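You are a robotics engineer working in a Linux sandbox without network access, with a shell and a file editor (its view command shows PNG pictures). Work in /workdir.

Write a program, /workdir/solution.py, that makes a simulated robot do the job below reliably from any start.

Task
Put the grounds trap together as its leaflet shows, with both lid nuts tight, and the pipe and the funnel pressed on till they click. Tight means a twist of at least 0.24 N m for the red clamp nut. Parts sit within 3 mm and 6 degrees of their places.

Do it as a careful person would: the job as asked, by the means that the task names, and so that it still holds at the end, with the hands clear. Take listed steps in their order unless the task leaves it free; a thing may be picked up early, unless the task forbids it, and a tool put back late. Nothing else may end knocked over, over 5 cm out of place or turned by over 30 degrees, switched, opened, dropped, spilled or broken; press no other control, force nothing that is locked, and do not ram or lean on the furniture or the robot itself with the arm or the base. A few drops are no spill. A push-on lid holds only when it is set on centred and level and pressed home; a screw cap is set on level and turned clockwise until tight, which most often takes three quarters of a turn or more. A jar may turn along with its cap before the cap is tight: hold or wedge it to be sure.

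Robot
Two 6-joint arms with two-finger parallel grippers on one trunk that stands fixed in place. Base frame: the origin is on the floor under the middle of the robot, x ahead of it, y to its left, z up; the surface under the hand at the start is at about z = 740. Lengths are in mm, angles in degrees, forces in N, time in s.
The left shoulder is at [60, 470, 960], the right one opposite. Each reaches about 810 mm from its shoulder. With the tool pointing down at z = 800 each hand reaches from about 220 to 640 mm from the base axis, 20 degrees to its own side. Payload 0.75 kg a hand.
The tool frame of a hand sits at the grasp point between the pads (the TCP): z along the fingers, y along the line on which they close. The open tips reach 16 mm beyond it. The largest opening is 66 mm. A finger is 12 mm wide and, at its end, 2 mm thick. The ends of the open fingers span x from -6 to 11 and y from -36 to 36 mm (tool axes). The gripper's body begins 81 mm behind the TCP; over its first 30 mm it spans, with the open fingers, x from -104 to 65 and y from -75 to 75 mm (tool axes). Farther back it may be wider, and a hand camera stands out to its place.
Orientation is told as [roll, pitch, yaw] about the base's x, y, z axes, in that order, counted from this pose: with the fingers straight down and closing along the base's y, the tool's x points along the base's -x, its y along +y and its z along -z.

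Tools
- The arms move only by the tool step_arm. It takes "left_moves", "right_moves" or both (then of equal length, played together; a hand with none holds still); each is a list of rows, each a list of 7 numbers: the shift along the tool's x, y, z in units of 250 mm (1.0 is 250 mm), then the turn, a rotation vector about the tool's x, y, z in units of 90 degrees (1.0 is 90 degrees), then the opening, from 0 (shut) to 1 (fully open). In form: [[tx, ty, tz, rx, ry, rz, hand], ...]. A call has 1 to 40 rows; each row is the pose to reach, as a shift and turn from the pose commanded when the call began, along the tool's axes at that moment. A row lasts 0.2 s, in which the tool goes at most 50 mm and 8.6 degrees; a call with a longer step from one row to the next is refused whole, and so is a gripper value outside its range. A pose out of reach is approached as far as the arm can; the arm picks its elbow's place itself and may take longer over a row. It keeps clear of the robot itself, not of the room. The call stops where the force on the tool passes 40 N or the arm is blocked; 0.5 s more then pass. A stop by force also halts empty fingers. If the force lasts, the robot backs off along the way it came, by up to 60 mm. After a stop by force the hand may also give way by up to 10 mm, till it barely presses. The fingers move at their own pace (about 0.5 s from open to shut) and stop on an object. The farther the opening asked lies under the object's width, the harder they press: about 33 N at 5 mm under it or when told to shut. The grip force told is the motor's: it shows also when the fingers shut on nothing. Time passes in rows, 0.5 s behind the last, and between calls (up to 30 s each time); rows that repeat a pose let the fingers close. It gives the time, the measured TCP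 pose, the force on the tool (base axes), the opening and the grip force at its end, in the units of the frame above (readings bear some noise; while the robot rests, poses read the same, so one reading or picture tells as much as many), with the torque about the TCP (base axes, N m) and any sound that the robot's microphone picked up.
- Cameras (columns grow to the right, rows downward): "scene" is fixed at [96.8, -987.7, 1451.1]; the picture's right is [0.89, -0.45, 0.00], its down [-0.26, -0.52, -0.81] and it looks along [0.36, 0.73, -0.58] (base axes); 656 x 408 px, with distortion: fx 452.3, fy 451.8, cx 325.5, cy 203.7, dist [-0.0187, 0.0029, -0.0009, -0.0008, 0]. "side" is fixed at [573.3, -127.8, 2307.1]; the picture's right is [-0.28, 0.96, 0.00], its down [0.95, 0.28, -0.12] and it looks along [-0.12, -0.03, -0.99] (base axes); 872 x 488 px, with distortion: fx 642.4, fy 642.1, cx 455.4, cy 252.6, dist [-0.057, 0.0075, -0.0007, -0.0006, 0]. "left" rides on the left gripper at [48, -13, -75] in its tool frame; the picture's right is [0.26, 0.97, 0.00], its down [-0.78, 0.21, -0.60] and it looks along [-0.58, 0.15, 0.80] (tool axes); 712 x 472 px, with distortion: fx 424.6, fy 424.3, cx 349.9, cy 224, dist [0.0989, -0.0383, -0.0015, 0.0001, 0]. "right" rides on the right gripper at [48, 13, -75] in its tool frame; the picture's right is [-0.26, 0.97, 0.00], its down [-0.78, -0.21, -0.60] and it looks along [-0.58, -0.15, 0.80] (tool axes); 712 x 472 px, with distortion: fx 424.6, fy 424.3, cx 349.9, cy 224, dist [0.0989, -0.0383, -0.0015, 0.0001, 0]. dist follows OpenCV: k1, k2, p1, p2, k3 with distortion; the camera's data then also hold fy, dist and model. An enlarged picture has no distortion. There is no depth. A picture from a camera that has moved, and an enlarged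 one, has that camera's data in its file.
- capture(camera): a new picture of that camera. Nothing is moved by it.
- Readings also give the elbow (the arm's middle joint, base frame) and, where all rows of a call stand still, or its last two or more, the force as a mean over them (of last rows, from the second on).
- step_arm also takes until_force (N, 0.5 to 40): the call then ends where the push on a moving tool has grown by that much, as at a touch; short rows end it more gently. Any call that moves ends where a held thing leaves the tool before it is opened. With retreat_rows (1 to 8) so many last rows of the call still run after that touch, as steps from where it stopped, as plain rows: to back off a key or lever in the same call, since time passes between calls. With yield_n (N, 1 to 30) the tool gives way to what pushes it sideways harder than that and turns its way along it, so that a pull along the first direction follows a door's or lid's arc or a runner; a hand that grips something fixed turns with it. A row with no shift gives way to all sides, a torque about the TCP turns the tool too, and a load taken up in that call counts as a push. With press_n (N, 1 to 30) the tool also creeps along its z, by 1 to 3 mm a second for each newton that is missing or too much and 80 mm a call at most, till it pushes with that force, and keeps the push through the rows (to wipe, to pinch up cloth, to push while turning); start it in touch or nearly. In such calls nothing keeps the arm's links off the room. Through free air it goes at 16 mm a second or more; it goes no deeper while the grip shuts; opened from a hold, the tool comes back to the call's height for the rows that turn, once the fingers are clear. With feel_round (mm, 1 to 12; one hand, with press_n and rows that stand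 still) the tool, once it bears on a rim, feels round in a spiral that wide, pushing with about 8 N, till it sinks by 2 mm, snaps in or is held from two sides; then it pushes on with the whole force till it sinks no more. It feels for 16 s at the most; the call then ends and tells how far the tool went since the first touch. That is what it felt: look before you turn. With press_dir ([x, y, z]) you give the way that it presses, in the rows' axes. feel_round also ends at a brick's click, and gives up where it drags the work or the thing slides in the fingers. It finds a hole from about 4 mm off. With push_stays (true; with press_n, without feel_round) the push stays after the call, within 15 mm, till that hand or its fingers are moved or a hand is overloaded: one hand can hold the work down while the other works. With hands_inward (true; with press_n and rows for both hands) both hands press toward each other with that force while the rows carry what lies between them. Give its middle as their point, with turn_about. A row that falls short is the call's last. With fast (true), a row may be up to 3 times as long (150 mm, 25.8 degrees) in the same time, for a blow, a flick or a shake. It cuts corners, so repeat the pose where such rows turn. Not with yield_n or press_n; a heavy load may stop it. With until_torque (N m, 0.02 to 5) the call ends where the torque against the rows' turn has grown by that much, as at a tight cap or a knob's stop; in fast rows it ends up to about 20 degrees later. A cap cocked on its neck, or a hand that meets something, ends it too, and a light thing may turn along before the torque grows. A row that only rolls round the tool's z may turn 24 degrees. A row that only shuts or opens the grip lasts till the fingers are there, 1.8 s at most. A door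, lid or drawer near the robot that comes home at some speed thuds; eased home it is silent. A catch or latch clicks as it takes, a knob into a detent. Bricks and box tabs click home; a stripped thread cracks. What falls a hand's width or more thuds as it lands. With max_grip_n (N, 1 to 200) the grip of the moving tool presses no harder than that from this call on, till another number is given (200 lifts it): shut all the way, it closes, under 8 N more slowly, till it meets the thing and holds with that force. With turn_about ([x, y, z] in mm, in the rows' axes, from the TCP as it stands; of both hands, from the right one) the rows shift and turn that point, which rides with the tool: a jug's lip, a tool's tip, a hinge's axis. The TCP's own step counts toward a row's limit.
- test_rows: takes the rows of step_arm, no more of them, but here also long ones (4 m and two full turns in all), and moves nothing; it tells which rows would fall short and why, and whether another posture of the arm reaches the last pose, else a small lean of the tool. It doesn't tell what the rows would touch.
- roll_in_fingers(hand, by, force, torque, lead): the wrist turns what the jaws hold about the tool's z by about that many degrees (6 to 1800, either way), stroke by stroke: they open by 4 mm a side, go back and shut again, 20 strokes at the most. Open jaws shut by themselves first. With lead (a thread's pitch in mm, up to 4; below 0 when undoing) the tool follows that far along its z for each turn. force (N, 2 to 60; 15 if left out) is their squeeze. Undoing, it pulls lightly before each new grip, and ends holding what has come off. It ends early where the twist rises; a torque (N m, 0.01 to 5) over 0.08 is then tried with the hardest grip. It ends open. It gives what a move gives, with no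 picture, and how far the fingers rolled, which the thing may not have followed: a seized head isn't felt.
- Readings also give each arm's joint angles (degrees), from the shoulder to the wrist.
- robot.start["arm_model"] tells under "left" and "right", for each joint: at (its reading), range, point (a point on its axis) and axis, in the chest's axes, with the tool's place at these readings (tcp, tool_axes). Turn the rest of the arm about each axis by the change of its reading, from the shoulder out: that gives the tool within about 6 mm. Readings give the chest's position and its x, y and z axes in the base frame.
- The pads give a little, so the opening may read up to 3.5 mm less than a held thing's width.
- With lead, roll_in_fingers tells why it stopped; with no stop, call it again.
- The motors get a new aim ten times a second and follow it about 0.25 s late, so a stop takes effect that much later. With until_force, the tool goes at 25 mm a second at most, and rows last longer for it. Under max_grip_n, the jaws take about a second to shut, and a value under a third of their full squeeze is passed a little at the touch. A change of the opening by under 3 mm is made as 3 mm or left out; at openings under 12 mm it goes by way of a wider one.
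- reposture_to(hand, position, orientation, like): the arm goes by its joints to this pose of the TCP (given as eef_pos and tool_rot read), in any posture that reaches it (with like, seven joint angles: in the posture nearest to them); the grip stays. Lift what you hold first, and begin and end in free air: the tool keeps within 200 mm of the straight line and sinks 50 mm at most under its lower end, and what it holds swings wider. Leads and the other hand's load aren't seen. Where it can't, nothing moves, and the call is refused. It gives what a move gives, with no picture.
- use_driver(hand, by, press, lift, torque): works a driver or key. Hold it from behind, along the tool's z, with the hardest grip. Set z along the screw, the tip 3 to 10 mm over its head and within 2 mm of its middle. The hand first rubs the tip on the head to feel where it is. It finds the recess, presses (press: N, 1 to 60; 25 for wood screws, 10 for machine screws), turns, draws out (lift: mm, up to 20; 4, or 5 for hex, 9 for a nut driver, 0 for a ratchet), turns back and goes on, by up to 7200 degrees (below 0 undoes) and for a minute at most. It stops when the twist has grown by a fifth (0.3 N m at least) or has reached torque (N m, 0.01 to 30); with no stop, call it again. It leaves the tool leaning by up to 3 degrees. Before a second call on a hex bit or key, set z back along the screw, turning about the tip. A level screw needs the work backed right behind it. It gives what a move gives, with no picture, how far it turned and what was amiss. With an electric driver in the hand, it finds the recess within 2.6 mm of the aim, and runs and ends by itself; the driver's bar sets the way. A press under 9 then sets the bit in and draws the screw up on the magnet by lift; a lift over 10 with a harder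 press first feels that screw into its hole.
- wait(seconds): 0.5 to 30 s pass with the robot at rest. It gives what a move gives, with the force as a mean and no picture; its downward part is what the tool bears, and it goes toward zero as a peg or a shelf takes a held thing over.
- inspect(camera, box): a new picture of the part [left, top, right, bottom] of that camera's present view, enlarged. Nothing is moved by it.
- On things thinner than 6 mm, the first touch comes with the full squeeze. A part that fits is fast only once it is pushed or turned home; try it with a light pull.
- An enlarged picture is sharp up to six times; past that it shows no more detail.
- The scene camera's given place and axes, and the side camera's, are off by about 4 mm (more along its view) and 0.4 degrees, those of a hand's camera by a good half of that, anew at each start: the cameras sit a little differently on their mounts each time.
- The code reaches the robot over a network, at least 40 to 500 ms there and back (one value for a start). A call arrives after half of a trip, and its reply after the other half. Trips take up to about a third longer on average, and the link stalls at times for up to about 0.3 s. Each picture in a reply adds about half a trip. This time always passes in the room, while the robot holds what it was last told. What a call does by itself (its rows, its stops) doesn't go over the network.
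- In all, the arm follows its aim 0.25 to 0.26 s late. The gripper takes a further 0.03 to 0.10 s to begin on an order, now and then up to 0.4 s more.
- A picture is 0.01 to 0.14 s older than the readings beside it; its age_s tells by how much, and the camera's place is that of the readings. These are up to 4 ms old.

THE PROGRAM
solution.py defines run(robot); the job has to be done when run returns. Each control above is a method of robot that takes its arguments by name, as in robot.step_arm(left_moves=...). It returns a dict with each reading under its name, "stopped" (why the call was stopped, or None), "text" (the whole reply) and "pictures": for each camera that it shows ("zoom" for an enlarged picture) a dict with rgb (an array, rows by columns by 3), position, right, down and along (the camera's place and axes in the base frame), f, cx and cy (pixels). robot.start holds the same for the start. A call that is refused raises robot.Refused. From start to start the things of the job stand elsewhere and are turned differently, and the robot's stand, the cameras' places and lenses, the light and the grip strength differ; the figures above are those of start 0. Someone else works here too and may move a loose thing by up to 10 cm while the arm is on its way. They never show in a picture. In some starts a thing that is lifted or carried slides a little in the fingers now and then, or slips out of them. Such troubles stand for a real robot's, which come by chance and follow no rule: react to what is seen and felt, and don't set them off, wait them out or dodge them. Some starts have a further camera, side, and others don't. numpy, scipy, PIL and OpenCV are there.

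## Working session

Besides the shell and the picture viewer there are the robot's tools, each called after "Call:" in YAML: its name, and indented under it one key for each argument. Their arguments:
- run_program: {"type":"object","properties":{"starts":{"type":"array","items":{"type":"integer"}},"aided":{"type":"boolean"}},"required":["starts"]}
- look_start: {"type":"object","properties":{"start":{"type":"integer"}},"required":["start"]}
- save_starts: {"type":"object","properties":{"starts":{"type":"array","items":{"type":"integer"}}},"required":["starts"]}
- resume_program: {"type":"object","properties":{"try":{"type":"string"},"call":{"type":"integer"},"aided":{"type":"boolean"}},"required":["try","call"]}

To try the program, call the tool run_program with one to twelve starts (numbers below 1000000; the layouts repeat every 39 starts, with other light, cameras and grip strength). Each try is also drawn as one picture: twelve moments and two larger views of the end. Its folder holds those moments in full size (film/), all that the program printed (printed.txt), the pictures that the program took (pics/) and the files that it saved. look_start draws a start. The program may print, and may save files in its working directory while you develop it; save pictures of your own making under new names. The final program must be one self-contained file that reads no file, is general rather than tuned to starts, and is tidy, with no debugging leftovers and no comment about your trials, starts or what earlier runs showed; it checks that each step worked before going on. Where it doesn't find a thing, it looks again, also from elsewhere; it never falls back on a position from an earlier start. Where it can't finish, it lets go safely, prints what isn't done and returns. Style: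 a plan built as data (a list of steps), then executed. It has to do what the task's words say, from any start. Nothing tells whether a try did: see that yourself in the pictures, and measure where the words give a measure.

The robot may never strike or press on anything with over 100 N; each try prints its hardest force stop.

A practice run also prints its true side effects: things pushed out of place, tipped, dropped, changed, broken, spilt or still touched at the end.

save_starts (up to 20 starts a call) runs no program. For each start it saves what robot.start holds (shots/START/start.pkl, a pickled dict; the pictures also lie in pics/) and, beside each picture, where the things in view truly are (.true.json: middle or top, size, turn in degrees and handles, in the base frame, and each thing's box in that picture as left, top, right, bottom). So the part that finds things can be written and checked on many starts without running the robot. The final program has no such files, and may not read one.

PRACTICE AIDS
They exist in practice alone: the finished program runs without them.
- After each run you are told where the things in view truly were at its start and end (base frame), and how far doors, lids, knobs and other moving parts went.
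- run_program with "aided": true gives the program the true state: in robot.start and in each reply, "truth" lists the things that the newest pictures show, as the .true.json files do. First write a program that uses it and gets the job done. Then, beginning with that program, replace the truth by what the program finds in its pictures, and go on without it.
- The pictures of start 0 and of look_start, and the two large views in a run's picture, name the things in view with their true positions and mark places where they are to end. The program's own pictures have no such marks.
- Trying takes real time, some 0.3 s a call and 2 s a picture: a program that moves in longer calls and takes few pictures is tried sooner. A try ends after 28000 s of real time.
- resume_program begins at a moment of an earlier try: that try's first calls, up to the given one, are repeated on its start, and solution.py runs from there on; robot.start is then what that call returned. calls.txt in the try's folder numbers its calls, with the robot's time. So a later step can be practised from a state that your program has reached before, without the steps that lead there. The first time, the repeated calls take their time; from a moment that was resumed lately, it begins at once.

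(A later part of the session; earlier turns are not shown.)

```bash
cd /workdir && cat src/a_geom.py src/b_shape.py src/c_parts.py
```

```text
import itertools
from functools import partial

import cv2
import numpy as np
from scipy.linalg import block_diag
from scipy.ndimage import map_coordinates
from scipy.spatial import ConvexHull
from scipy.spatial.transform import Rotation

# ----------------------------------------------------------------------------------------------
# Poses: 4 x 4 matrices, lengths in mm, angles in degrees
# ----------------------------------------------------------------------------------------------

X, Y, Z = np.eye(3)
DOWN = np.diag([-1.0, 1.0, -1.0])


def norm(v):
    return float(np.linalg.norm(v))


def unit(v):
    return v / np.maximum(np.linalg.norm(v, axis=-1, keepdims=True), 1e-12)


def wrap(angle, period=360.0):
    return (angle + period / 2) % period - period / 2


def rot(vector):
    """Rotation matrix of a rotation vector in degrees."""
    return cv2.Rodrigues(np.radians(np.asarray(vector, float)))[0]


def rotvec(matrix):
    return Rotation.from_matrix(matrix[:3, :3]).as_rotvec(degrees=True)


def pose(position=(0, 0, 0), rotation=None):
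    T = np.eye(4)
    T[:3, 3] = position
    if rotation is not None:
        T[:3, :3] = rotation
    return T


def flat(x, y, z, yaw):
    return pose((x, y, z), rot(Z * yaw))


def yaw_of(T):
    return float(np.degrees(np.arctan2(T[1, 0], T[0, 0])))


def tilt_of(T):
    return float(np.degrees(np.arccos(np.clip(T[2, 2], -1, 1))))


def inv(T):
    return pose(-T[:3, :3].T @ T[:3, 3], T[:3, :3].T)


def apply(T, points):
    return np.asarray(points, float) @ T[:3, :3].T + T[:3, 3]


def placed(poses, points):
    """The points at each of many poses."""
    return points @ poses[:, :3, :3].transpose(0, 2, 1) + poses[:, None, :3, 3]


def thinned(points, spacing):
    return points[np.unique(np.rint(points / spacing), axis=0, return_index=True)[1]]


def shifted(T, shift):
    return pose(T[:3, 3] + shift, T[:3, :3])


def turned(T, vector, pivot=None):
    """T turned by a rotation vector (base axes) about a point, by default its own origin."""
    pivot = T[:3, 3] if pivot is None else np.asarray(pivot, float)
    R = rot(vector)
    return pose(pivot + R @ (T[:3, 3] - pivot), R @ T[:3, :3])


def gap(A, B):
    """Shift and rotation vector (base axes) that take pose A to pose B."""
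    return B[:3, 3] - A[:3, 3], rotvec(B[:3, :3] @ A[:3, :3].T)


def between(A, B, share):
    shift, turn = gap(A, B)
    return shifted(turned(A, turn * share), shift * share)


def swing(a, b):
    """Shortest rotation vector that takes direction a to direction b."""
    axis = np.cross(a, b)
    return unit(axis) * np.degrees(np.arctan2(norm(axis), np.dot(a, b)))


# ----------------------------------------------------------------------------------------------
# Shapes: the edges that a part shows and the solids that hide them
# ----------------------------------------------------------------------------------------------

class Shape:
    """Edges and solids of a part in its own frame; round features stand along its z.

    An edge may have an inward direction: crossing it that way, the picture should change by tone
    (lighter, redder, yellower).
    """

    def __init__(self, tone=(0, 0, 0)):
        self.tone = np.array(tone, float)
        self.marks = np.zeros((0, 10))
        self.boxes, self.cones, self.outlines = [], [], []

    @staticmethod
    def _line(a, b, count, inward):
        shares = (np.arange(count)[:, None] + 1.0) / (count + 1)
        rest = np.r_[unit(b - a), inward, norm(b - a) / max(count, 1)]
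        return np.c_[a + shares * (b - a), np.tile(rest, (count, 1))]

    def line(self, a, b, count, inward=(0, 0, 0)):
        self.marks = np.vstack([self.marks, self._line(np.array(a, float), np.array(b, float), count, inward)])

    def path(self, corners, counts, side=0):
        """Edges from corner to corner; inward is toward (side 1) or away from (-1) their middle."""
        corners = np.array(corners, float)
        middle = (corners.min(0) + corners.max(0)) / 2
        for a, b, count in zip(corners, corners[1:], counts):
            self.line(a, b, count, side * unit(middle - (a + b) / 2))

    def rectangle(self, x0, x1, y0, y1, z, nx, ny, side=0):
        self.path([(x0, y0, z), (x1, y0, z), (x1, y1, z), (x0, y1, z), (x0, y0, z)], [nx, ny, nx, ny], side)

    def ring(self, x, y, z, radius, count, side=0):
        angles = np.arange(count) * 2 * np.pi / count
        out = np.stack([np.cos(angles), np.sin(angles), 0 * angles], 1)
        lengths = np.full(count, 2 * np.pi * radius / count)
        self.marks = np.vstack([self.marks, np.c_[(x, y, z) + radius * out, np.cross(Z, out), -side * out, lengths]])

    def box(self, xs, ys, zs):
        self.boxes.append(np.sort([xs, ys, zs], axis=1).T)

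    def cone(self, x, y, z0, r0, z1, r1, count=0, side=0):
        """A surface of revolution; with a count, its outline is an edge too."""
        self.cones.append((x, y, z0, r0, z1, r1))
        if count:
            self.outlines.append((x, y, z0, r0, z1, r1, count, side))

    def edges(self, eye):
        """Rows of point, tangent, inward direction and length for all edges as seen from eye."""
        marks = [self.marks]
        for x, y, z0, r0, z1, r1, count, side in self.outlines:
            reach = np.hypot(eye[0] - x, eye[1] - y)
            radius = r0 + (r1 - r0) * (eye[2] - z0) / (z1 - z0)
            for way in (-1, 1) if abs(radius) < reach else ():
                angle = np.arctan2(eye[1] - y, eye[0] - x) + way * np.arccos(radius / reach)
                out = np.array([np.cos(angle), np.sin(angle), 0])
                marks.append(self._line((x, y, z0) + r0 * out, (x, y, z1) + r1 * out, count, -side * out))
        return np.vstack(marks)

    def bounds(self):
        """Lowest and highest corner of the box around the solids."""
        cones = [[(x - r, y - r, z0), (x + r, y + r, z1)] for x, y, z0, r0, z1, r1 in self.cones for r in (r0, r1)]
        corners = np.reshape(self.boxes + cones, (-1, 3))
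        return corners.min(0), corners.max(0)

    def distances(self, points):
        """How far points lie outside the solids (below 0: inside); round ones count as filled."""
        best, points = np.full(len(points), np.inf), np.ascontiguousarray(points.T)
        outs = [np.abs(points - (low + high)[:, None] / 2) - (high - low)[:, None] / 2 for low, high in self.boxes]
        for x, y, z0, r0, z1, r1 in self.cones:
            radius = np.interp(points[2], (z0, z1), (r0, r1))
            outs.append(np.array([np.hypot(points[0] - x, points[1] - y) - radius, np.maximum(z0 - points[2], points[2] - z1)]))
        for out in outs:
            best = np.minimum(best, np.sqrt((np.maximum(out, 0) ** 2).sum(0)) + np.minimum(out.max(0), 0))
        return best

    def may_hide(self, T, points, eye):
        """Whether the shape, at pose T, comes near any line from the points to eye."""
        low, high = self.bounds()
        middle = apply(T, (low + high) / 2) - eye
        rays = unit(points - eye)
        return bool((np.linalg.norm(middle - rays * (rays @ middle)[:, None], axis=1) < norm(high - low) / 2).any())

    def hides(self, points, eye, grow=-0.2):
        """Whether the solids, grown by so much, lie between each point and eye."""
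        hidden = np.zeros(len(points), bool)
        span = np.linalg.norm(eye - points, axis=1)
        rays = (eye - points) / span[:, None]
        with np.errstate(divide='ignore', invalid='ignore'):
            for low, high in self.boxes:
                a, b = (low - grow - points) / rays, (high + grow - points) / rays
                enter, leave = np.minimum(a, b).max(1), np.maximum(a, b).min(1)
                hidden |= (enter < leave) & (leave > 0) & (enter < span)
            for x, y, z0, r0, z1, r1 in self.cones:
                p = points - (x, y, z0)
                if z0 == z1:
                    t = -p[:, 2] / rays[:, 2]
                    radius = np.linalg.norm(p[:, :2] + t[:, None] * rays[:, :2], axis=1)
                    hidden |= (t > 0.6) & (t < span) & (radius > r0 - grow) & (radius < r1 + grow)
                    continue
                slope = (r1 - r0) / (z1 - z0)
                r, dr = r0 + grow + slope * p[:, 2], slope * rays[:, 2]
                a = (rays[:, :2] ** 2).sum(1) - dr * dr
                b = (p[:, :2] * rays[:, :2]).sum(1) - r * dr
                root = np.sqrt(b * b - a * ((p[:, :2] ** 2).sum(1) - r * r))
                for t in ((-b - root) / a, (-b + root) / a):
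                    height = p[:, 2] + t * rays[:, 2]
                    hidden |= (t > 0.6) & (t < span) & (height > -grow) & (height < z1 - z0 + grow)
        return hidden


# ----------------------------------------------------------------------------------------------
# The kit: each part's origin is the middle of its underside; the tank's x points to its outlet
# ----------------------------------------------------------------------------------------------

TABLE = 740.0
RIM, STUD_X, STUD_TOP, LID_TOP = 128.0, 156.0, 145.5, 132.0
SPIGOT_X, SPIGOT_FOOT, SPIGOT_TOP, INLET_X, INLET_TOP = 99.5, 44.0, 61.0, -85.0, 22.0
SLOT_X, RAIL_TOP, FLOOR = {'white baffle': -15.0, 'orange baffle': 50.0}, 120.0, 6.5
BASKET_X, LEDGE = -79.5, 39.5
RACK_FLOOR, RACK_PITCH = 12.0, 56.0


def tank_shape():
    shape = Shape((1, 0, 0))
    length, width, inner_length, inner_width = 140, 85, 137.6, 82.7
    shape.rectangle(-length, length, -width, width, RIM, 36, 22, 1)
    shape.rectangle(-inner_length, inner_length, -inner_width, inner_width, RIM, 36, 22, -1)
    shape.rectangle(-length, length, -width, width, 1, 20, 12)
    shape.rectangle(-inner_length, inner_length, -inner_width, inner_width, FLOOR, 14, 8)
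    shape.path([(x, -width, z) for x, z in ((-62, 49), (62, 49), (62, 96), (-62, 96), (-62, 49))], [12, 6, 12, 6], -1)
    shape.box((-length, length), (-width, width), (0, FLOOR))
    for a in (-1, 1):
        shape.box((a * inner_length, a * length), (-width, width), (0, RIM))
        shape.box((-length, length), (a * inner_width, a * width), (0, RIM))
        shape.box((a * length, a * 171), (-15.4, 15.4), (118, RIM))
        for z in (RIM, 118):
            lug = [(a * x, y, z) for x, y in ((length, -15.4), (171, -15.4), (171, 15.4), (length, 15.4))]
            shape.path(lug, [6, 6, 6], int(z == RIM))
        shape.cone(a * STUD_X, 0, RIM, 3.8, STUD_TOP - 1, 3.8, 4)
        shape.ring(a * STUD_X, 0, STUD_TOP, 3.1, 10, 1)
        for b in (-1, 1):
            shape.line((a * length, b * width, 0), (a * length, b * width, RIM), 12)
            for slot in SLOT_X.values():
                near, far, y = slot + b * 2.76, slot + b * 6.9, a * 74.6
                shape.box((near, far), (y, a * inner_width), (0, RAIL_TOP))
                top = [(near, a * inner_width), (near, y), (far, y), (far, a * inner_width)]
                shape.path([(*corner, RAIL_TOP) for corner in top], [3, 2, 3], 1)
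                for x in (near, far):
                    shape.line((x, y, FLOOR), (x, y, RAIL_TOP), 10)
        shape.box((-inner_length, -24.3), (a * 70.3, a * inner_width), (LEDGE - 3, LEDGE))
        ledge = [(-inner_length, 70.3), (-24.3, 70.3), (-24.3, inner_width), (-inner_length, inner_width)]
        shape.path([(x, a * y, LEDGE) for x, y in ledge], [12, 2, 8])
    shape.ring(SPIGOT_X, 0, SPIGOT_TOP, 14.2, 16, 1)
    shape.ring(SPIGOT_X, 0, SPIGOT_TOP, 11.8, 14, -1)
    shape.cone(SPIGOT_X, 0, SPIGOT_FOOT, 15, SPIGOT_TOP - 1, 14.6, 4)
    shape.box((78, inner_length), (-21, 21), (0, SPIGOT_FOOT))
    shape.box((length, 172), (-15, 15), (6, 36))
    return shape


def lid_shape():
    shape = Shape((-1, 0, 0))
    shape.box((-141, 141), (-86, 86), (0, 4))
    shape.box((-171, 171), (-18.5, 18.5), (0, 4))
    for a in (-1, 1):
        for z in (0.3, 3.7):
            shape.line((-139, a * 86, z), (139, a * 86, z), 30, -a * Y)
            shape.line((a * 171, -17, z), (a * 171, 17, z), 5, -a * X)
            for b in (-1, 1):
                shape.line((a * 141, b * 20, z), (a * 141, b * 84, z), 9, -a * X)
                shape.line((a * 143, b * 18.5, z), (a * 169, b * 18.5, z), 5, -b * Y)
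        shape.ring(a * STUD_X, 0, 4, 4.8, 10)
        shape.box((a * 25, a * 35.5), (-6, 6), (0, 36))
        for x, y in itertools.product((25, 35.5), (-6, 6)):
            shape.line((a * x, y, 4), (a * x, y, 24), 3)
    shape.box((-36, 36), (-6, 6), (24, 36))
    shape.rectangle(-35.5, 35.5, -5.9, 5.9, 35.6, 12, 3)
    shape.rectangle(-25, 25, -5.9, 5.9, 24, 8, 1)
    shape.ring(INLET_X, 0, INLET_TOP, 11.6, 16)
    shape.ring(INLET_X, 0, INLET_TOP, 8.7, 14, 1)
    shape.cone(INLET_X, 0, 4, 12.9, 17, 12.9, 3)
    shape.cone(INLET_X, 0, 17, 12.9, INLET_TOP, 11.6, 2)
    shape.rectangle(-120, -50, -65, -39, 4, 12, 6, -1)
    shape.rectangle(62.6, 126.6, -59, -45, 4, 12, 4, -1)
    return shape


def basket_shape():
    shape = Shape((0, -1, 0))
    shape.rectangle(-52, 52, -77, 77, 80, 14, 20, 1)
    shape.rectangle(-49, 49, -74, 74, 80, 14, 20)
    shape.rectangle(-52, 52, -77, 77, 0, 10, 14, 1)
    shape.box((-52, 52), (-77, 77), (0, 3))
    shape.box((-52, 52), (-6.1, 6.1), (63.4, 79))
    for a in (-1, 1):
        shape.box((a * 49, a * 52), (-77, 77), (0, 80))
        shape.box((-52, 52), (a * 74, a * 77), (0, 80))
        for b, z in ((-1, 63.4), (1, 79)):
            shape.line((a * 52, b * 77, 0), (a * 52, b * 77, 80), 8)
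            shape.line((-49, a * 6.1, z), (49, a * 6.1, z), 12)
    return shape


def baffle_shape(slotted):
    shape = Shape((0, 0, 0) if slotted else (0, 1, 1))
    shape.box((-2, 2), (-81, 81), (0, 102))
    shape.box((-6, 6), (-30, 30), (102, 119))
    for a in (-1, 1):
        def on_face(x, *corners):
            return [(a * x, y, z) for y, z in corners]
        shape.path(on_face(2, (-30, 102), (-81, 102), (-81, 0), (81, 0), (81, 102), (30, 102)), [8, 16, 22 * slotted, 16, 8], 1)
        shape.path(on_face(5.7, (-30, 102), (-30, 118.7), (30, 118.7), (30, 102)), [4, 9, 4], 1)
        shape.line((-5.5, a * 30, 118.7), (5.5, a * 30, 118.7), 2)
        if slotted:
            for middle, side in itertools.product(range(-60, 61, 12), (-2, 2)):
                shape.path(on_face(2, (middle + side, 22), (middle + side, 85)), [2])
        else:
            shape.path(on_face(2, (-81, 0), (-38.5, 0), (-38.5, 26), (38.5, 26), (38.5, 0), (81, 0)), [6, 4, 10, 4, 6])
    return shape


def pipe_shape():
    shape = Shape((1, 0, 0))
    for z in (0, 70):
        shape.ring(0, 0, z, 19.3, 28)
        shape.ring(0, 0, z, 16.4, 22, -1)
        shape.cone(0, 0, z, 16.4, z, 19.3)
    shape.cone(0, 0, 0, 19.5, 70, 19.5, 16)
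    return shape


def funnel_shape():
    shape = Shape((0, -0.5, -1))
    shape.ring(0, 0, 50, 27.9, 32, 1)
    shape.ring(0, 0, 50, 25.3, 28)
    shape.ring(0, 0, 0, 16.6, 20, 1)
    shape.cone(0, 0, 0, 16.6, 20, 16.6, 5, 1)
    shape.cone(0, 0, 20, 16.6, 45, 27.9, 6, 1)
    shape.cone(0, 0, 45, 27.9, 50, 27.9, 2, 1)
    return shape


def nut_shape():
    shape = Shape((0, 1, 0))
    shape.ring(0, 0, 15.7, 16.2, 30, 1)
    shape.ring(0, 0, 0.3, 16.2, 30, 1)
    shape.ring(0, 0, 16, 4.1, 16)
    shape.cone(0, 0, 0, 16.5, 16, 16.5, 4, 1)
    shape.cone(0, 0, 16, 4.1, 16, 16.5)
    return shape
```

```bash
cd /workdir && cat src/d_vision.py src/e_belief.py
```

```text
# ----------------------------------------------------------------------------------------------
# Pictures, and the edges in them
# ----------------------------------------------------------------------------------------------

def camera_pose(picture):
    u, _, vt = np.linalg.svd(np.column_stack([picture['right'], picture['down'], picture['along']]))
    return pose(picture['position'], u @ vt)


class Lens:
    """A camera's projection; T is where it stands."""

    def __init__(self, picture, T):
        self.T = T
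        self.height, self.width = picture['rgb'].shape[:2]
        self.f = np.array([picture['f'], picture.get('fy', picture['f'])], float)
        self.middle = np.array([picture['cx'], picture['cy']], float)
        self.dist = np.asarray(picture.get('dist', np.zeros(5)), float)

    def eye(self):
        return self.T[:3, 3]

    def pixels(self, local):
        """Pixels of points given in the camera's axes; far outside the picture if not in front."""
        xy = local[..., :2] / np.maximum(local[..., 2:], 1e-3)
        k1, k2, p1, p2, k3 = self.dist
        x, y = xy[..., 0], xy[..., 1]
        r = np.minimum(x * x + y * y, 1.6)
        bent = np.stack([x * k + 2 * p1 * x * y + p2 * (r + 2 * x * x),
                         y * k + 2 * p2 * x * y + p1 * (r + 2 * y * y)], -1)
        return np.clip(bent * self.f + self.middle, -2e4, 2e4)

    def project(self, points):
        return self.pixels(apply(inv(self.T), points))

    def rays(self, pixels):
        flat_pixels = ((np.asarray(pixels, float) - self.middle) / self.f).reshape(-1, 1, 2)
        xy = cv2.undistortPoints(flat_pixels, np.eye(3), self.dist).reshape(-1, 2)
        return unit(np.c_[xy, np.ones(len(xy))] @ self.T[:3, :3].T)

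    def on_plane(self, pixels, z):
        rays = self.rays(pixels)
        return self.eye() + rays * ((z - self.eye()[2]) / rays[:, 2:])

    def inside(self, pixels, margin=3):
        return ((pixels >= margin) & (pixels < (self.width - margin, self.height - margin))).all(-1)

    def shows(self, pixels):
        return self.inside(pixels)


class View(Lens):
    """A picture; locate() gives its camera's present pose and how that depends on the beliefs."""

    BINS = 8
    TONES = np.array([[1, 1, 1], [1.5, -1.5, 0], [0.9, 0.9, -1.8]], np.float32) / 3

    def __init__(self, picture, locate):
        super().__init__(picture, locate()[0])
        self.rgb, self.locate, self.stale = picture['rgb'], locate, False
        self.free = np.ones((self.height, self.width), np.uint8)
        logs = np.log(self.rgb.astype(np.float32) + 25)
        self.tones = cv2.GaussianBlur(cv2.transform(logs, self.TONES), (0, 0), 0.6)
        steps = np.linalg.norm(self.tones[::3, 2:] - self.tones[::3, :-2], axis=2)
        self.grain = max(float(np.median(np.append(steps[steps > 0], 0))) / 2, 0.002)
        self._slopes = {}

    def refresh(self):
        self.T, self.J = self.locate()

    def sample(self, layer, pixels):
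        u, v = np.rint(pixels[..., 0]).astype(int), np.rint(pixels[..., 1]).astype(int)
        return layer[np.clip(v, 0, self.height - 1), np.clip(u, 0, self.width - 1)]

    def shows(self, pixels):
        """Whether pixels lie in the picture and not on the robot."""
        return self.inside(pixels) & (self.sample(self.free, pixels) > 0)

    def blank(self, points, margin):
        """Leave out the convex hull of points (base frame), with a margin in pixels."""
        points = (points[:, None] + points[None]).reshape(-1, 3) / 2
        local = apply(inv(self.T), points)
        if (local[:, 2] > 2).sum() > 2:
            hull = cv2.convexHull(np.rint(self.pixels(local[local[:, 2] > 2])).astype(np.int32))
            cv2.fillConvexPoly(self.free, hull, 0)
            cv2.polylines(self.free, [hull], True, 0, int(2 * min(margin, 100)) + 1)

    def slopes(self, blur):
        """For each edge direction, a map of how clearly such an edge lies within blur pixels."""
        if blur not in self._slopes:
            gx, gy = (cv2.Sobel(self.tones, cv2.CV_32F, *order, scale=1 / 8) for order in ((1, 0), (0, 1)))
            xx, yy, xy = (gx * gx).sum(2), (gy * gy).sum(2), (gx * gy).sum(2)
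            a, b = cv2.blur(xx - yy, (3, 3)), cv2.blur(2 * xy, (3, 3))
            power = np.hypot(a, b)
            clear = power / (power + (3 * self.grain + 0.006) ** 2) * cv2.erode(self.free, np.ones((5, 5), np.uint8))
            direction = np.arctan2(b, a)
            disc = cv2.getStructuringElement(cv2.MORPH_ELLIPSE, (2 * blur + 1,) * 2)
            maps = []
            for k in range(self.BINS):
                agree = np.maximum(np.cos(direction - np.float32(2 * np.pi * k / self.BINS)), 0)
                near = cv2.dilate((clear * agree * agree * agree).astype(np.float32), disc)
                maps.append(cv2.GaussianBlur(near, (0, 0), 0.6 * blur))
            maps = np.array(maps)
            self._slopes[blur] = maps - 0.7 * maps.mean(0)
        return self._slopes[blur]

    def sweep(self, pixels, normals, weights, span, blur):
        """How well edges agree with the picture as they are shifted by up to span steps of blur pixels."""
        maps = self.slopes(blur)
        bins = np.rint(np.arctan2(normals[:, 1], normals[:, 0]) / np.pi * self.BINS).astype(int) % self.BINS
        score = np.zeros((2 * span + 1, 2 * span + 1), np.float32)
        corners = np.rint(pixels).astype(int) - span * blur
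        firsts = np.maximum(-(corners // blur), 0)
        for k, (u, v), (i, j), weight in zip(bins, corners.tolist(), firsts.tolist(), weights / weights.sum()):
            window = maps[k, v + j * blur:max(v + 2 * span * blur + 1, 0):blur,
                          u + i * blur:max(u + 2 * span * blur + 1, 0):blur]
            score[j:j + window.shape[0], i:i + window.shape[1]] += np.float32(weight) * window
        return score

    def crossings(self, pixels, normals, tones, reach, keep=5):
        """Offsets and clarity of the strongest edges on lines through pixels along normals.

        An edge counts less where the picture changes against the expected tone.
        """
        offsets = np.arange(-int(reach) - 2, int(reach) + 3, dtype=float)
        along = np.c_[-normals[:, 1], normals[:, 0]]
        profile = 0
        for side in (-1.5, 0, 1.5):
            at = ((pixels + side * along)[:, None] + offsets[:, None] * normals[:, None]).astype(np.float32)
            profile = profile + cv2.remap(self.tones, at, None, cv2.INTER_CUBIC, borderMode=cv2.BORDER_REPLICATE)
        change = (profile[:, 2:] - profile[:, :-2]) / 6
        slope = np.linalg.norm(change, axis=2)
        left, peak, right = slope[:, :-2], slope[:, 1:-1], slope[:, 2:]
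        places = offsets[2:-2] + np.clip(0.5 * (right - left) / np.maximum(2 * peak - left - right, 1e-9), -1, 1)
        clarity = peak ** 2 / (peak ** 2 + (2.5 * self.grain + 0.004) ** 2)
        clarity *= (peak > left) & (peak >= right) & (peak > 1.5 * self.grain)
        clarity *= self.shows(pixels[:, None] + places[..., None] * normals[:, None])
        clarity *= np.where((change[:, 1:-1] * tones[:, None]).sum(2) < -0.25 * peak, 0.25, 1)
        clarity *= 0.6 + 0.4 * peak / np.maximum(peak.max(1, keepdims=True), 1e-9)
        best = np.argsort(-clarity, axis=1)[:, :keep]
        return np.take_along_axis(places, best, 1), np.take_along_axis(clarity, best, 1)


class Trace:
    """The edges of one body that one view should show, with screens standing in the way."""

    def __init__(self, view, body, screens=()):
        self.view, self.body = view, body
        eye = apply(inv(body.T), view.eye())
        marks = body.shape.edges(eye)
        points, tangents, inward, lengths = marks[:, :3], marks[:, 3:6], marks[:, 6:9], marks[:, 9]
        world = apply(body.T, points)
        pixels = view.project(world)
        index = np.flatnonzero(view.shows(pixels))
        index = index[~body.shape.hides(points[index], eye)]
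        for other in screens:
            if other is not body and other.shape.may_hide(other.T, world[index], view.eye()):
                back = inv(other.T)
                index = index[~other.shape.hides(apply(back, world[index]), apply(back, view.eye()), 0.1)]
        ahead = view.project(apply(body.T, points[index] + 0.1 * tangents[index])) - pixels[index]
        scale = view.f[0] / np.linalg.norm(points[index] - eye, axis=1)
        stretch = np.linalg.norm(ahead, axis=1) / (0.1 * scale)
        good = stretch > 0.15
        index = index[good]
        self.points, self.pixels, self.scale = points[index], pixels[index], scale[good]
        self.normals = unit(np.c_[ahead[good, 1], -ahead[good, 0]])
        self.lengths = np.minimum(lengths[index], 8) * stretch[good]
        self.seen = float(self.lengths.sum())
        self.centre = world[index].mean(0) if len(index) else body.T[:3, 3]
        across = view.project(apply(body.T, self.points + 0.1 * inward[index])) - self.pixels
        self.tones = np.sign(((across * self.normals).sum(1)).round(6))[:, None] * body.shape.tone
        self.noise = np.hypot(0.55, 0.22 * self.scale)

    def flow(self):
        """How the pixels move as the body shifts and turns about centre (points x 2 x 6)."""
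        world = apply(self.body.T, self.points)
        here = self.view.project(world)
        shifts = np.stack([self.view.project(world + 0.05 * axis) - here for axis in (X, Y, Z)], 2) / 0.05
        return np.concatenate([shifts, np.radians(np.cross((world - self.centre)[:, None], shifts))], 2)

    def search(self, reach):
        """Find the picture's edges within reach (mm) of where the shape's edges lie."""
        self.reach = np.clip(reach * self.scale, 3, 60)
        self.offsets, self.clarity = self.view.crossings(self.pixels, self.normals, self.tones, self.reach.max())
        self.levers = np.einsum('ni,nij->nj', self.normals, self.flow())

    def odds(self, narrow):
        """Each point's ways (pixels) to the edges that were found, and the odds that they are its own."""
        moved = ((self.view.project(apply(self.body.T, self.points)) - self.pixels) * self.normals).sum(1)
        ways = self.offsets - moved[:, None]
        width = np.maximum(self.reach * narrow, self.noise)
        return ways, self.clarity * np.exp(-0.5 * (ways / width[:, None]) ** 2)

    def pull(self, narrow):
        """Normal equations for the body's shift and turn as the camera sees them."""
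        ways, odds = self.odds(narrow)
        total = odds.sum(1)
        weights = total / (total + 0.15) * self.lengths / 12 / self.noise ** 2
        way = (odds * ways).sum(1) / (total + 1e-9)
        return self.levers.T @ (self.levers * weights[:, None]), self.levers.T @ (weights * way)

    def match(self):
        """The share of the edges that the picture shows where they should be."""
        return float(self.odds(0.25)[1].max(1) @ self.lengths / self.seen)


# ----------------------------------------------------------------------------------------------
# Beliefs: one Kalman filter over the poses of parts and cameras and the arms' errors
# ----------------------------------------------------------------------------------------------

def twists(point, axes=np.eye(3)):
    """Twists about the base's origin of unit shifts along axes and unit turns about them at point."""
    J = np.zeros((6, 6))
    J[:3, :3] = J[3:, 3:] = axes
    J[:3, 3:] = np.radians(np.cross(point, axes.T)).T
    return J


class Numbers:
    """Some numbers among the beliefs."""

    def __init__(self, beliefs, spread):
        self.value, self.spread = np.zeros(len(spread)), np.array(spread, float)
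        beliefs.add(self, spread)

    def nudge(self, step):
        self.value = self.value + step


class Body:
    """A pose among the beliefs: of a fixed camera or a part, which may be in an arm's hand.

    It counts as seen where a view shows at least so many mm of its edges, and enough of them match.
    """

    least, enough = 40.0, 0.4

    def __init__(self, beliefs, shape=None):
        self.beliefs, self.shape, self.holder, self.pivot = beliefs, shape, None, np.zeros(3)
        self.value = self.T = np.eye(4)
        beliefs.add(self, np.zeros(6))

    def put(self, T, spread, holder=None, pivot=(0, 0, 0)):
        """Start afresh at pose T; spread is the doubt in its shifts and its turns about pivot.

        With a holder, T and spread are in the axes of that arm's tool.
        """
        self.value, self.holder, self.pivot = T, holder, np.array(pivot, float)
        self.beliefs.reset(self, spread)
        self.refresh()

    def nudge(self, step):
        self.value = shifted(turned(self.value, step[3:], apply(self.value, self.pivot)), step[:3])

    def locate(self):
        """The pose in the base frame, and its twist for a change in each of the beliefs."""
        parent, J = self.holder.locate() if self.holder else (np.eye(4), self.beliefs.no_twist())
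        T = parent @ self.value
        J[:, self.slot] = twists(apply(T, self.pivot), parent[:3, :3])
        return T, J

    def refresh(self):
        self.T, self.J = self.locate()


class Beliefs:
    """All that is estimated, with its covariance P, and the ways to correct it by pictures."""

    def __init__(self):
        self.blocks, self.P, self.moved = [], np.zeros((0, 0)), np.zeros(0)
        self.chance = np.random.default_rng(0)

    def add(self, block, spread):
        block.slot = slice(len(self.P), len(self.P) + len(spread))
        self.blocks.append(block)
        self.P, self.moved = np.pad(self.P, (0, len(spread))), np.pad(self.moved, (0, len(spread)))
        self.reset(block, spread)

    def no_twist(self):
        return np.zeros((6, len(self.P)))

    def reset(self, block, spread, keep=0.0):
        """Keep only a share of what ties a block to the others, and add to its doubt."""
        self.P = self.P.copy()
        self.P[block.slot] *= keep
        self.P[:, block.slot] *= keep
        self.P[block.slot, block.slot] += np.diag(np.square(spread))

    def loosen(self, block, spread):
        self.reset(block, spread, 1.0)

    def save(self):
        return self.P, self.moved, [block.value for block in self.blocks]

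    def restore(self, saved):
        self.P, self.moved, values = saved
        for block, value in zip(self.blocks, values):
            block.value = value

    @staticmethod
    def relative(J, other, point):
        """Shift and turn, about point, of one thing against another for a change in each belief."""
        return twists(-point) @ (J - other)

    def doubt(self, body, other, point):
        """Standard deviation of body's shift and turn against other, about point."""
        G = self.relative(body.locate()[1], other.locate()[1], point)
        return np.sqrt(np.maximum(np.diag(G @ self.P @ G.T), 0))

    def _step(self, pulls, origin):
        """One Gauss-Newton step on pulls, with P as the covariance about origin; gives the surprise."""
        rows, Hs, gs = [], [], []
        for trace, (H, g) in pulls:
            sight = trace.centre - trace.view.eye()
            floor = np.diag(np.repeat([0.7, 0.15] if trace.view.stale else [0.12, 0.04], 3) ** 2)
            floor[:3, :3] += np.outer(sight, sight) * 0.002 ** 2
            soften = np.linalg.inv(np.eye(6) + H @ floor)
            rows.append(self.relative(trace.body.J, trace.view.J, trace.centre))
            Hs.append(soften @ H)
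            gs.append(soften @ g)
        G, H, done = np.vstack(rows), block_diag(*Hs), self.moved - origin
        PG = self.P @ G.T
        gain = np.linalg.inv(np.eye(len(H)) + H @ G @ PG)
        strain = gain @ (np.concatenate(gs) + H @ G @ done)
        step = PG @ strain - done
        self.moved = self.moved + step
        for block in self.blocks:
            block.nudge(step[block.slot])
        for item in {item for trace, _ in pulls for item in (trace.view, trace.body)}:
            item.refresh()
        self._gained = PG, gain @ H
        return float(strain @ G @ PG @ strain)

    def _fit(self, pairs, screens, reaches, origin):
        """Lay the bodies' edges on those of the views; gives the last traces and the surprise."""
        traces, surprise = [], 0.0
        for reach in reaches:
            traces = [trace for trace in (Trace(view, body, screens) for view, body in pairs) if trace.seen > 15]
            if not traces:
                return [], 0.0
            for trace in traces:
                trace.search(reach)
            for narrow in (0.6, 0.5, 0.4, 0.33, 0.25, 0.25):
                surprise = self._step([(trace, trace.pull(narrow)) for trace in traces], origin)
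        PG, weight = self._gained
        self.P = self.P - PG @ ((weight + weight.T) / 2) @ PG.T
        return traces, surprise

    def _guesses(self, trace, count):
        """Likely shifts and turns of a body in a view, and the reach (mm) that a fit from them needs."""
        G = self.relative(trace.body.J, trace.view.J, trace.centre)
        cover = G @ self.P @ G.T + 1e-6 * np.eye(6)
        some = np.arange(0, len(trace.points), len(trace.points) // 160 + 1)
        flow, scale = trace.flow()[some], float(np.median(trace.scale))
        slide = flow.mean(0)
        wander = slide @ cover @ slide.T
        bend = np.sqrt(np.einsum('nij,jk,nik->n', flow - slide, cover, flow - slide).mean())
        far = np.sqrt(np.linalg.eigvalsh(wander)[-1])
        if max(far, bend) < max(0.7 * scale, 1.2):
            return [np.zeros(6)], 2.5
        blur = int(np.clip(max(far / 5, bend / 4, scale * 0.7), 1, 8))
        span = int(min(3.2 * far, 220) / blur) + 2
        shifts = np.stack(np.meshgrid(*[np.arange(-span, span + 1) * blur] * 2), -1)
        follow = cover @ slide.T @ np.linalg.inv(wander)
        unlikely = np.einsum('abi,ij,abj->ab', shifts, np.linalg.inv(wander + blur ** 2 * np.eye(2)), shifts)
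        shapes = self.chance.multivariate_normal(np.zeros(6), cover, int(np.clip(8 * (bend / blur) ** 2, 1, 60)))
        shapes[0], found = 0, []
        for twist in shapes - shapes @ (follow @ slide).T:
            moved = shifted(turned(trace.body.T, twist[3:], trace.centre), twist[:3])
            pixels = trace.view.project(apply(moved, trace.points[some]))
            score = trace.view.sweep(pixels, trace.normals[some], trace.lengths[some], span, blur) - 0.006 * unlikely
            for _ in range(count):
                v, u = np.unravel_index(score.argmax(), score.shape)
                found.append((score[v, u], pixels + shifts[v, u] - trace.pixels[some]))
                score[max(v - 2, 0):v + 3, max(u - 2, 0):u + 3] = -np.inf
        ways = []
        for _, way in sorted(found, key=lambda entry: -entry[0]):
            if len(ways) < count and all(np.abs(way - other).mean() > 1.5 * blur for other in ways):
                ways.append(way)
        A = flow.reshape(-1, 6)
        solver = np.linalg.solve(A.T @ A + len(A) * 0.1 * blur ** 2 * np.linalg.inv(cover), A.T)
        return [solver @ way.ravel() for way in ways], float(np.clip(2.5 * blur / scale, 3, 12))

    def lock(self, view, body, screens, count=3):
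        """Look for a body in a view, about where it is believed to be; gives the match if found, else 0."""
        for item in (view, body, *screens):
            item.refresh()
        trace = Trace(view, body, screens)
        if trace.seen < body.least:
            return 0.0
        start = best = self.save()
        merit, match = -np.inf, 0.0
        guesses, reach = self._guesses(trace, count)
        for twist in guesses:
            firm = np.diag([1e2] * 6)
            self._step([(trace, (firm, firm @ twist))], start[1])
            for screen in screens:
                screen.refresh()
            traces, surprise = self._fit([(view, body)], screens, sorted({reach, 2.5, 1.2}, reverse=True), start[1])
            if traces and traces[0].seen >= body.least and surprise < 45:
                share = traces[0].match()
                if share > body.enough and share - 0.004 * surprise > merit:
                    merit, match, best = share - 0.004 * surprise, share, self.save()
            self.restore(start)
            view.refresh()
            body.refresh()
        self.restore(best)
        for item in (view, body, *screens):
            item.refresh()
        return match

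    def observe(self, views, bodies, screens):
        """Correct the beliefs by the views; gives the match of each view and body that agree."""
        P, origin = self.P, self.moved
        matches = {(view, body): self.lock(view, body, screens) for body in bodies
                   for view in sorted(views, key=lambda view: -Trace(view, body, screens).seen)}
        matches = {pair: match for pair, match in matches.items() if match}
        if len(matches) > 1:
            locked, self.P = self.save(), P
            if not self._fit(list(matches), screens, (2, 1.2), origin)[0]:
                self.restore(locked)
        for item in (*views, *screens):
            item.refresh()
        return matches
```

```bash
cd /workdir && cat src/f_kin.py src/g_arm.py
```

```text
# ----------------------------------------------------------------------------------------------
# Kinematics: waist, shoulder, elbow, forearm roll, wrist pitch, wrist roll
# ----------------------------------------------------------------------------------------------

class Linkage:
    """One arm's geometry; the left arm's mirrored joints are counted like the right arm's."""

    JOINTS = [0, 1, 3, 4, 5, 6]

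    def __init__(self, model, chest):
        points = np.array(model['point'], float)
        side = np.sign(model['axis'][0][2])
        self.signs = np.array([side, 1, 1, side, 1, side])
        self.low, self.high = np.sort(np.array(model['range'])[self.JOINTS] * self.signs[:, None], 1).T
        self.shoulder = points[1] + np.round(chest, -1)
        upper = points[3] - points[1]
        self.upper, self.fore = norm(upper), norm(points[5] - points[3])
        self.hand = norm(np.array(model['tcp']) - points[5])
        at = self.angles(model['at'])
        ahead = upper @ rot(Z * at[0])[:, 0]
        self.crook = np.degrees(np.arctan2(ahead, upper[2])) - at[1]

    def angles(self, readings):
        return np.array(readings, float)[self.JOINTS] * self.signs

    def chain(self, q):
        """Each joint's axis and a point on it, and the tool's pose."""
        waist = rot(Z * q[0])
        elbow = self.shoulder + self.upper * (waist @ rot(Y * (q[1] + self.crook)))[:, 2]
        forearm = waist @ rot(Y * (q[1] + q[2])) @ rot(Z * q[3])
        wrist = elbow + self.fore * forearm[:, 2]
        tool = forearm @ rot(Y * q[4]) @ rot(Z * q[5])
        axes = np.array([Z, waist[:, 1], waist[:, 1], forearm[:, 2], forearm[:, 1], tool[:, 2]])
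        points = np.array([self.shoulder, self.shoulder, elbow, wrist, wrist, wrist])
        return axes, points, pose(wrist + self.hand * tool[:, 2], tool)

    def forward(self, q):
        return self.chain(q)[2]

    def jacobian(self, q):
        """The TCP's shift and the tool's turn (base axes) for a degree in each joint."""
        axes, points, T = self.chain(q)
        return np.c_[np.radians(np.cross(axes, T[:3, 3] - points)), axes].T

    def loads(self, q):
        """The share of its greatest load by gravity that each joint bears."""
        upper, fore, roll, pitch = np.radians([q[..., 1] + self.crook, q[..., 1] + q[..., 2], q[..., 3], q[..., 4]])
        hand = np.cos(pitch) * np.sin(fore) + np.sin(pitch) * np.cos(roll) * np.cos(fore)
        elbow = np.sin(fore) + 0.2 * hand
        wrist = np.sin(pitch) * np.cos(fore) + np.cos(pitch) * np.cos(roll) * np.sin(fore)
        return np.stack([0 * fore, 0.6 * np.sin(upper) + 0.4 * elbow, elbow,
                         np.sin(pitch) * np.sin(roll) * np.sin(fore), wrist, 0 * fore], -1)

    def inverse(self, T):
        """Joint angles (elbow up, wrist bent down) of one pose or many, and the reach to spare."""
        R = T[..., :3, :3]
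        wrist = T[..., :3, 3] - self.hand * R[..., 2] - self.shoulder
        out, span = np.hypot(wrist[..., 0], wrist[..., 1]), np.linalg.norm(wrist, axis=-1)
        waist = np.arctan2(wrist[..., 1], wrist[..., 0])
        bend = np.arccos(np.clip((span ** 2 - self.upper ** 2 - self.fore ** 2) / (2 * self.upper * self.fore), -1, 1))
        upper = np.arctan2(out, wrist[..., 2]) - np.arctan2(self.fore * np.sin(bend), self.upper + self.fore * np.cos(bend))
        c, s, cf, sf = np.cos(waist), np.sin(waist), np.cos(upper + bend), np.sin(upper + bend)
        forearm = np.stack([np.stack([c * cf, s * cf, -sf], -1), np.stack([-s, c, 0 * c], -1),
                            np.stack([c * sf, s * sf, cf], -1)], -2)
        M = forearm @ R
        crook = np.radians(self.crook)
        q = np.stack([waist, upper - crook, bend + crook, np.arctan2(M[..., 1, 2], M[..., 0, 2]),
                      np.arccos(np.clip(M[..., 2, 2], -1, 1)), np.arctan2(M[..., 2, 1], -M[..., 2, 0])], -1)
        return np.degrees(q), self.upper + self.fore - span


# ----------------------------------------------------------------------------------------------
# An arm: where its hand truly is, and how to bring it to a pose in spite of its soft joints
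# ----------------------------------------------------------------------------------------------

OPEN = 66.0


class Trouble(Exception):
    """Something didn't go as planned; the step may be tried again."""


class Missing(Trouble):
    """A part isn't where it was believed to be."""

    def __init__(self, part, why='is not where it was'):
        super().__init__(f'the {part.name} {why}')
        self.part = part


def finger_shape(opening):
    """The outline of both fingers in the tool's axes."""
    shape = Shape((-1, 0, 0))
    for side in (-1, 1):
        y = side * opening / 2
        shape.line((-20.6, y + side * 5.5, -40), (-0.7, y, 15), 20, side * Y)
        shape.line((-0.7, y, 15), (9.5, y, 15), 6, -Z)
        shape.line((9.0, y + side * 2.4, 15), (18.1, y + side * 21.8, -30), 16, -Z)
    return shape


def corners_of(low, high):
    return np.array(list(itertools.product(*zip(low, high))), float)


def finger_hulls(opening):
    """Corners of convex pieces that cover the fingers, in the tool's axes."""
    blade = [(-0.7, 0, 15), (9.5, 0, 15), (9, 2.4, 15), (-26, 7, -55), (22.1, 30.4, -50), (30, 0, -52), (-26, 30, -55)]
    root = [(x, y, z) for x, z in ((33, -55), (29, -49), (-26, -55), (-20, -78), (26, -72)) for y in (1, 34)]
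    return [(np.array(corners, float) + Y * opening / 2) * (1, side, 1) for side in (-1, 1) for corners in (blade, root)]


def body_hulls(side):
    """The same for the gripper's rail, its camera, the bracket opposite, and the wrist."""
    bracket = [(x, y, z) for x, z in ((-20, -135), (-70, -140), (-110, -119), (-96, -94), (-20, -113)) for y in (-23, 23)]
    return [corners_of((-21, -75, -102), (21, 75, -76)), corners_of((25, -13 * side - 12, -96), (65, -13 * side + 12, -68)),
            np.array(bracket, float), corners_of((-34, -34, -235), (34, 34, -102))]


def scatter(hull, spacing):
    """Points on the lines between a hull's corners, about so far apart."""
    points = np.vstack([np.linspace(a, b, int(norm(a - b) / spacing) + 2) for a, b in itertools.combinations(hull, 2)])
    outer = np.abs(points @ ConvexHull(hull).equations[:, :3].T + ConvexHull(hull).equations[:, 3]).min(1) < 0.5
    return thinned(np.vstack([hull, points[outer]]), spacing)


class Friction:
    """How far each joint comes to rest from its aim, by its load and the way it last went."""

    def __init__(self):
        self.terms = np.array([[0, 0, 0.25, 0], [0, 1, 0.75, 0.6], [0, 0, 0.45, 0],
                               [0, 0, 0.25, 0], [0, 0, 0.25, 0], [0, 0, 0.25, 0]], float)
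        self.P = np.tile(np.diag([0.3, 0.5, 0.1, 0.15]) ** 2, (6, 1, 1))

    @staticmethod
    def _features(loads, way):
        return np.stack([1 + 0 * loads, loads, -way + 0 * loads, -way * np.abs(loads)], -1)

    def offset(self, loads, way):
        return (self.terms * self._features(loads, way)).sum(-1)

    def learn(self, loads, way, error):
        features = self._features(loads, way) * np.abs(way)[:, None]
        self.P[:, 0, 0] += 0.06 ** 2
        spread = np.einsum('jab,jb->ja', self.P, features)
        gain = spread / ((spread * features).sum(1) + 0.16 ** 2)[:, None]
        self.terms += gain * np.clip(error, -1, 1)[:, None]
        self.P -= gain[:, :, None] * spread[:, None]


class Arm:
    """One arm. Joint angles q are as the motors read; poses are where the fingers truly are."""

    ERRORS = [2.2] * 6 + [0, 0.6, 0.6, 0.25, 0.25, 0] + [0.8] * 3 + [0.25] * 3 + [1.2] * 3 + [0.12] * 3
    WOBBLE = [0.45] * 3 + [0.09] * 3
    STIFFNESS = np.array([2.5, 4.5, 5.5, 1.1, 2.8, 0.3])  # N m for a degree

    def __init__(self, robot, name, beliefs):
        start = robot.start
        self.robot, self.name, self.beliefs = robot, name, beliefs
        self.links, self.friction = Linkage(start['arm_model'][name], start['chest position']), Friction()
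        self.side = np.sign(self.links.shoulder[1])
        self.errors, self.wobble = Numbers(beliefs, self.ERRORS), Numbers(beliefs, self.WOBBLE)
        self.q = self.links.angles(start[name + '_joint angles'])
        self.read(start)
        self.commanded, self.in_step = self.links.forward(self.q), False
        self.asked, self.held, self.other, self.sounds = OPEN, None, None, ''
        self.parked = np.array([20 * self.side, -30, 90, 0, 110, 0])
        self.lens = Lens(start['pictures'][name], np.eye(4))
        self.told_mount = inv(self.links.forward(self.q)) @ camera_pose(start['pictures'][name])
        self.mount = self.measure_mount(start['pictures'][name])
        self.finger_points = np.vstack([scatter(hull, 7) for hull in finger_hulls(0)[2:]])
        self.body_points = np.vstack([scatter(hull, 14) for hull in body_hulls(self.side)])

    def measure_mount(self, picture):
        """The camera's pose on the tool, from where it sees its own fingers."""
        beliefs = Beliefs()
        camera, fingers = Body(beliefs), Body(beliefs, finger_shape(self.opening))
        camera.put(self.told_mount, [3.5] * 3 + [0.25] * 3)
        beliefs.lock(View(picture, camera.locate), fingers, ())
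        return camera.value

    def read(self, reply):
        """Take over a reply's readings."""
        turn = Rotation.from_euler('xyz', reply[self.name + '_tool_rot'], degrees=True).as_matrix()
        self._moved_to(self.links.angles(reply[self.name + '_joint angles']), 0.04,
                       pose(reply[self.name + '_eef_pos'], turn @ DOWN))
        self.reply, self.opening = reply, reply[self.name + '_opening']
        self.force, self.torque = np.array(reply[self.name + '_force']), np.array(reply[self.name + '_torque'])

    def read_picture(self, picture):
        """Take over the pose that a picture of this arm's camera was made from; the joints creep at rest."""
        self._moved_to(self.q, 1.0, camera_pose(picture) @ inv(self.told_mount))

    def _moved_to(self, q, spread, T):
        """Joint angles and the tool's pose together are finer than either."""
        miss = np.r_[gap(self.links.forward(q), T)]
        J, weights = self.links.jacobian(q), np.repeat([0.15, 0.05], 3) ** -2.0
        q = q + np.linalg.solve(J.T @ (J * weights[:, None]) + np.eye(6) / spread ** 2, J.T @ (weights * miss))
        keep = np.exp(-np.abs(q - self.q).max() / 20)
        self.q, self.wobble.value = q, self.wobble.value * keep
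        self.beliefs.reset(self.wobble, self.wobble.spread * np.sqrt(1 - keep ** 2), keep)

    def _corrections(self):
        offsets, sag, tool, base = self.errors.value.reshape(4, 6)
        return (offsets, sag, pose(tool[:3], rot(tool[3:])),
                shifted(turned(np.eye(4), base[3:], self.links.shoulder), base[:3]))

    def locate(self, q=None):
        """The tool's true pose at joint angles q, and its twist for a change in each belief."""
        q = self.q if q is None else q
        offsets, sag, tool, base = self._corrections()
        loads = self.links.loads(q)
        axes, points, T = self.links.chain(q + offsets + sag * loads)
        T = shifted(turned(base @ T @ tool, self.wobble.value[3:]), self.wobble.value[:3])
        joints, J = np.c_[np.radians(np.cross(points, axes)), axes].T, self.beliefs.no_twist()
        J[:, self.errors.slot] = np.hstack([joints, joints * loads, twists(T[:3, 3], T[:3, :3]), twists(points[0])])
        J[:, self.wobble.slot] = twists(T[:3, 3])
        return T, J

    def tool(self, q=None):
        return self.locate(q)[0]

    def locate_camera(self, q):
        T, J = self.locate(q)
        return T @ self.mount, J

    def joints_for(self, T):
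        """Joint angles for one true pose or many, and the reach to spare (below 0: out of reach)."""
        offsets, sag, tool, base = self._corrections()
        T = np.array(T)
        T[..., :3, 3] -= self.wobble.value[:3]
        T[..., :3, :3] = rot(-self.wobble.value[3:]) @ T[..., :3, :3]
        q, spare = self.links.inverse(inv(base) @ T @ inv(tool))
        q = q - offsets - sag * self.links.loads(q - offsets)
        q[..., 5] = wrap(q[..., 5])
        room = np.minimum(q - self.links.low, self.links.high - q).min(-1) - 5
        room = np.minimum(room, np.minimum(q[..., 4] - 15, 110 - np.abs(q[..., 3])))
        return q, np.minimum(np.minimum(spare - 3, 10 * room), 10 * (q[..., 2] - self.links.crook - 9))

    def hand_points(self, opening):
        """Points all over the hand, in the tool's axes."""
        finger = self.finger_points + Y * opening / 2
        return np.vstack([finger, finger * (1, -1, 1), self.body_points])

    def balls(self, q):
        """Centres and radii of balls that cover the arm and its hand."""
        _, points, T = self.links.chain(q + self.errors.value[:6])
        hand = [(0, 0, -15), (0, -40, -75), (0, 40, -75), (45, 0, -90), (-70, 0, -115), (0, 0, -150)]
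        centres = np.vstack([np.linspace(points[0], points[2], 6), np.linspace(points[2], points[3], 6), apply(T, hand)])
        return centres, np.array([60] * 7 + [50] * 5 + [45, 55, 55, 40, 50, 60], float)

    def call(self, control, **arguments):
        reply = control(**arguments)
        self.sounds += str(reply.get('heard', ''))
        for arm in (self, self.other):
            arm.read(reply)

    def command(self, poses, **options):
        """One call, with a row for each pose; gives the robot's reason if it stopped."""
        path, steps = [self.commanded, *poses], inv(self.commanded) @ np.array(poses)
        rows = [np.r_[step[:3, 3] / 250, rotvec(step) / 90, self.asked / OPEN].tolist() for step in steps]
        self.call(self.robot.step_arm, **{self.name + '_moves': rows}, **options)
        stopped = self.reply['stopped'] or ('out of reach' if 'out of reach' in self.reply['text'] else None)
        self.commanded = path[-1]
        if stopped or 'press_n' in options:
            self.commanded = self._on_line(path) if stopped and 'line' in stopped else self.links.forward(self.q)
            self.in_step = False
        if self.held and self.asked == 0 and self.opening < self.held.width - 7:
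            part, self.held = self.held, None
            part.rest(part.locate()[0], 0)
            raise Missing(part, 'slipped out of the fingers')
        return stopped

    def send(self, aims, **options):
        """Command the aims (joint angles), a row or more for each."""
        poses = [self.commanded]
        for aim in aims:
            last, T = poses[-1], self.links.forward(aim)
            shift, turn = gap(last, T)
            count = int(max(norm(shift) / 48, norm(turn) / 8.3)) + 1
            poses += [between(last, T, (k + 1) / count) for k in range(count)]
        while len(poses) > 1:
            some = list(itertools.takewhile(lambda T: norm(gap(poses[0], T)[1]) < 170, poses[1:41]))
            stopped = self.command(some, **options)
            if stopped:
                return stopped
            poses = poses[len(some):]
        return None

    def _on_line(self, poses):
        """The pose along a commanded path that lies nearest to the measured one."""
        here = self.links.forward(self.q)[:3, 3]
        options = [between(a, b, share) for a, b in zip(poses, poses[1:]) for share in np.linspace(0, 1, 5)]
        return min(options, key=lambda T: norm(T[:3, 3] - here))

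    def resync(self):
        """In free air, make the robot's commanded pose known again after a stop."""
        if not self.in_step:
            T = self.links.forward(self.q - self.friction.offset(self.links.loads(self.q), 0))
            angles = Rotation.from_matrix(T[:3, :3] @ DOWN).as_euler('xyz', degrees=True)
            self.call(self.robot.reposture_to, hand=self.name, position=T[:3, 3].tolist(),
                      orientation=angles.tolist(), like=list(self.reply[self.name + '_joint angles']))
            self.commanded, self.in_step = T, True

    def strain(self, q, force):
        """How far the aims have to lie beyond joint angles q for the TCP to exert a force."""
        return np.degrees(np.asarray(force) @ self.links.jacobian(q)[:3]) / 1000 / self.STIFFNESS

    def follow(self, path, free=True, forces=None, **options):
        """Lead the joints along a path of readings. In free air, they end at ease and teach their friction."""
        aims, last, way = [], self.q, np.zeros(6)
        for q in path:
            moves = np.abs(q - last) > 0.06
            way, last = np.where(moves, np.sign(q - last), way), np.where(moves, q, last)
            aims.append(q - self.friction.offset(self.links.loads(q), way))
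        if forces is not None:
            aims = [aim + self.strain(q, force) for aim, q, force in zip(aims, path, forces)]
        loads = self.links.loads(path[-1])
        ease = [path[-1] - self.friction.offset(loads, 0)] * free
        stopped = self.send(aims + [aims[-1]] * 2 + ease, **options)
        if free and not stopped and np.abs(self.q - path[-1]).max() > 4:
            self.in_step, stopped = False, 'it did not follow'
        if free and not stopped:
            self.friction.learn(loads, way, self.q - path[-1])
        return stopped

    def path_to(self, goal, step):
        """Joint angles along the straight way of the tool to a pose, about step mm apart."""
        here = self.tool()
        shift, turn = gap(here, goal)
        count = int(max(norm(shift), 5 * norm(turn)) / step) + 1
        path, spare = self.joints_for([between(here, goal, (k + 1) / count) for k in range(count)])
        if spare.min() < -25 or np.abs(np.diff(np.vstack([self.q, path]), axis=0)).max() > 60:
            raise Trouble(f'the {self.name} arm cannot reach that far')
        return path

    def move(self, goal, step=20, tolerance=np.inf, points=((0, 0, 0),)):
        """Go straight to a pose through free air, and correct till points of the tool are within tolerance."""
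        for tries in range(8):
            stopped = self.follow(self.path_to(goal, step))
            if stopped:
                raise Trouble(f'the {self.name} arm was stopped: {stopped}')
            misses = (apply(goal, points) - apply(self.tool(), points)) * (1, 1, 0.4)
            if np.linalg.norm(misses, axis=1).max() < tolerance * (1 + tries / 6):
                break

    def feel(self, goal, step, force):
        """Go straight toward a pose till something pushes back; tells whether anything did."""
        return bool(self.follow(self.path_to(goal, step), free=False, until_force=force))

    def push(self, limit, give):
        """Push straight down, harder and harder, till something snaps or the tool has sunk by give."""
        start, height, exerted, self.sounds = self.q, self.tool()[2, 3], np.zeros(3), ''
        way = np.sign(self.strain(start, -Z).round(2))
        for wanted in (*range(8, limit, 4), limit, limit):
            exerted += np.clip(self.force - Z * wanted, -8, 8) * (0.5, 0.5, 0.8)
            aim = start + self.strain(start, exerted) - self.friction.offset(self.links.loads(start), way)
            if self.send([aim] * 2) or 'snap' in self.sounds or height - self.tool()[2, 3] > give:
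                break
        self.ease()
        return 'snap' in self.sounds

    def stay(self, rows=2, **options):
        """Hold the commanded pose for some rows."""
        return self.command([self.commanded] * rows, **options)

    def ease(self):
        """Stop pushing, and stay put."""
        self.send([self.q - self.friction.offset(self.links.loads(self.q), 0)])

    def grip(self, opening):
        self.asked = float(np.clip(opening, 0, OPEN))
        self.stay()
```

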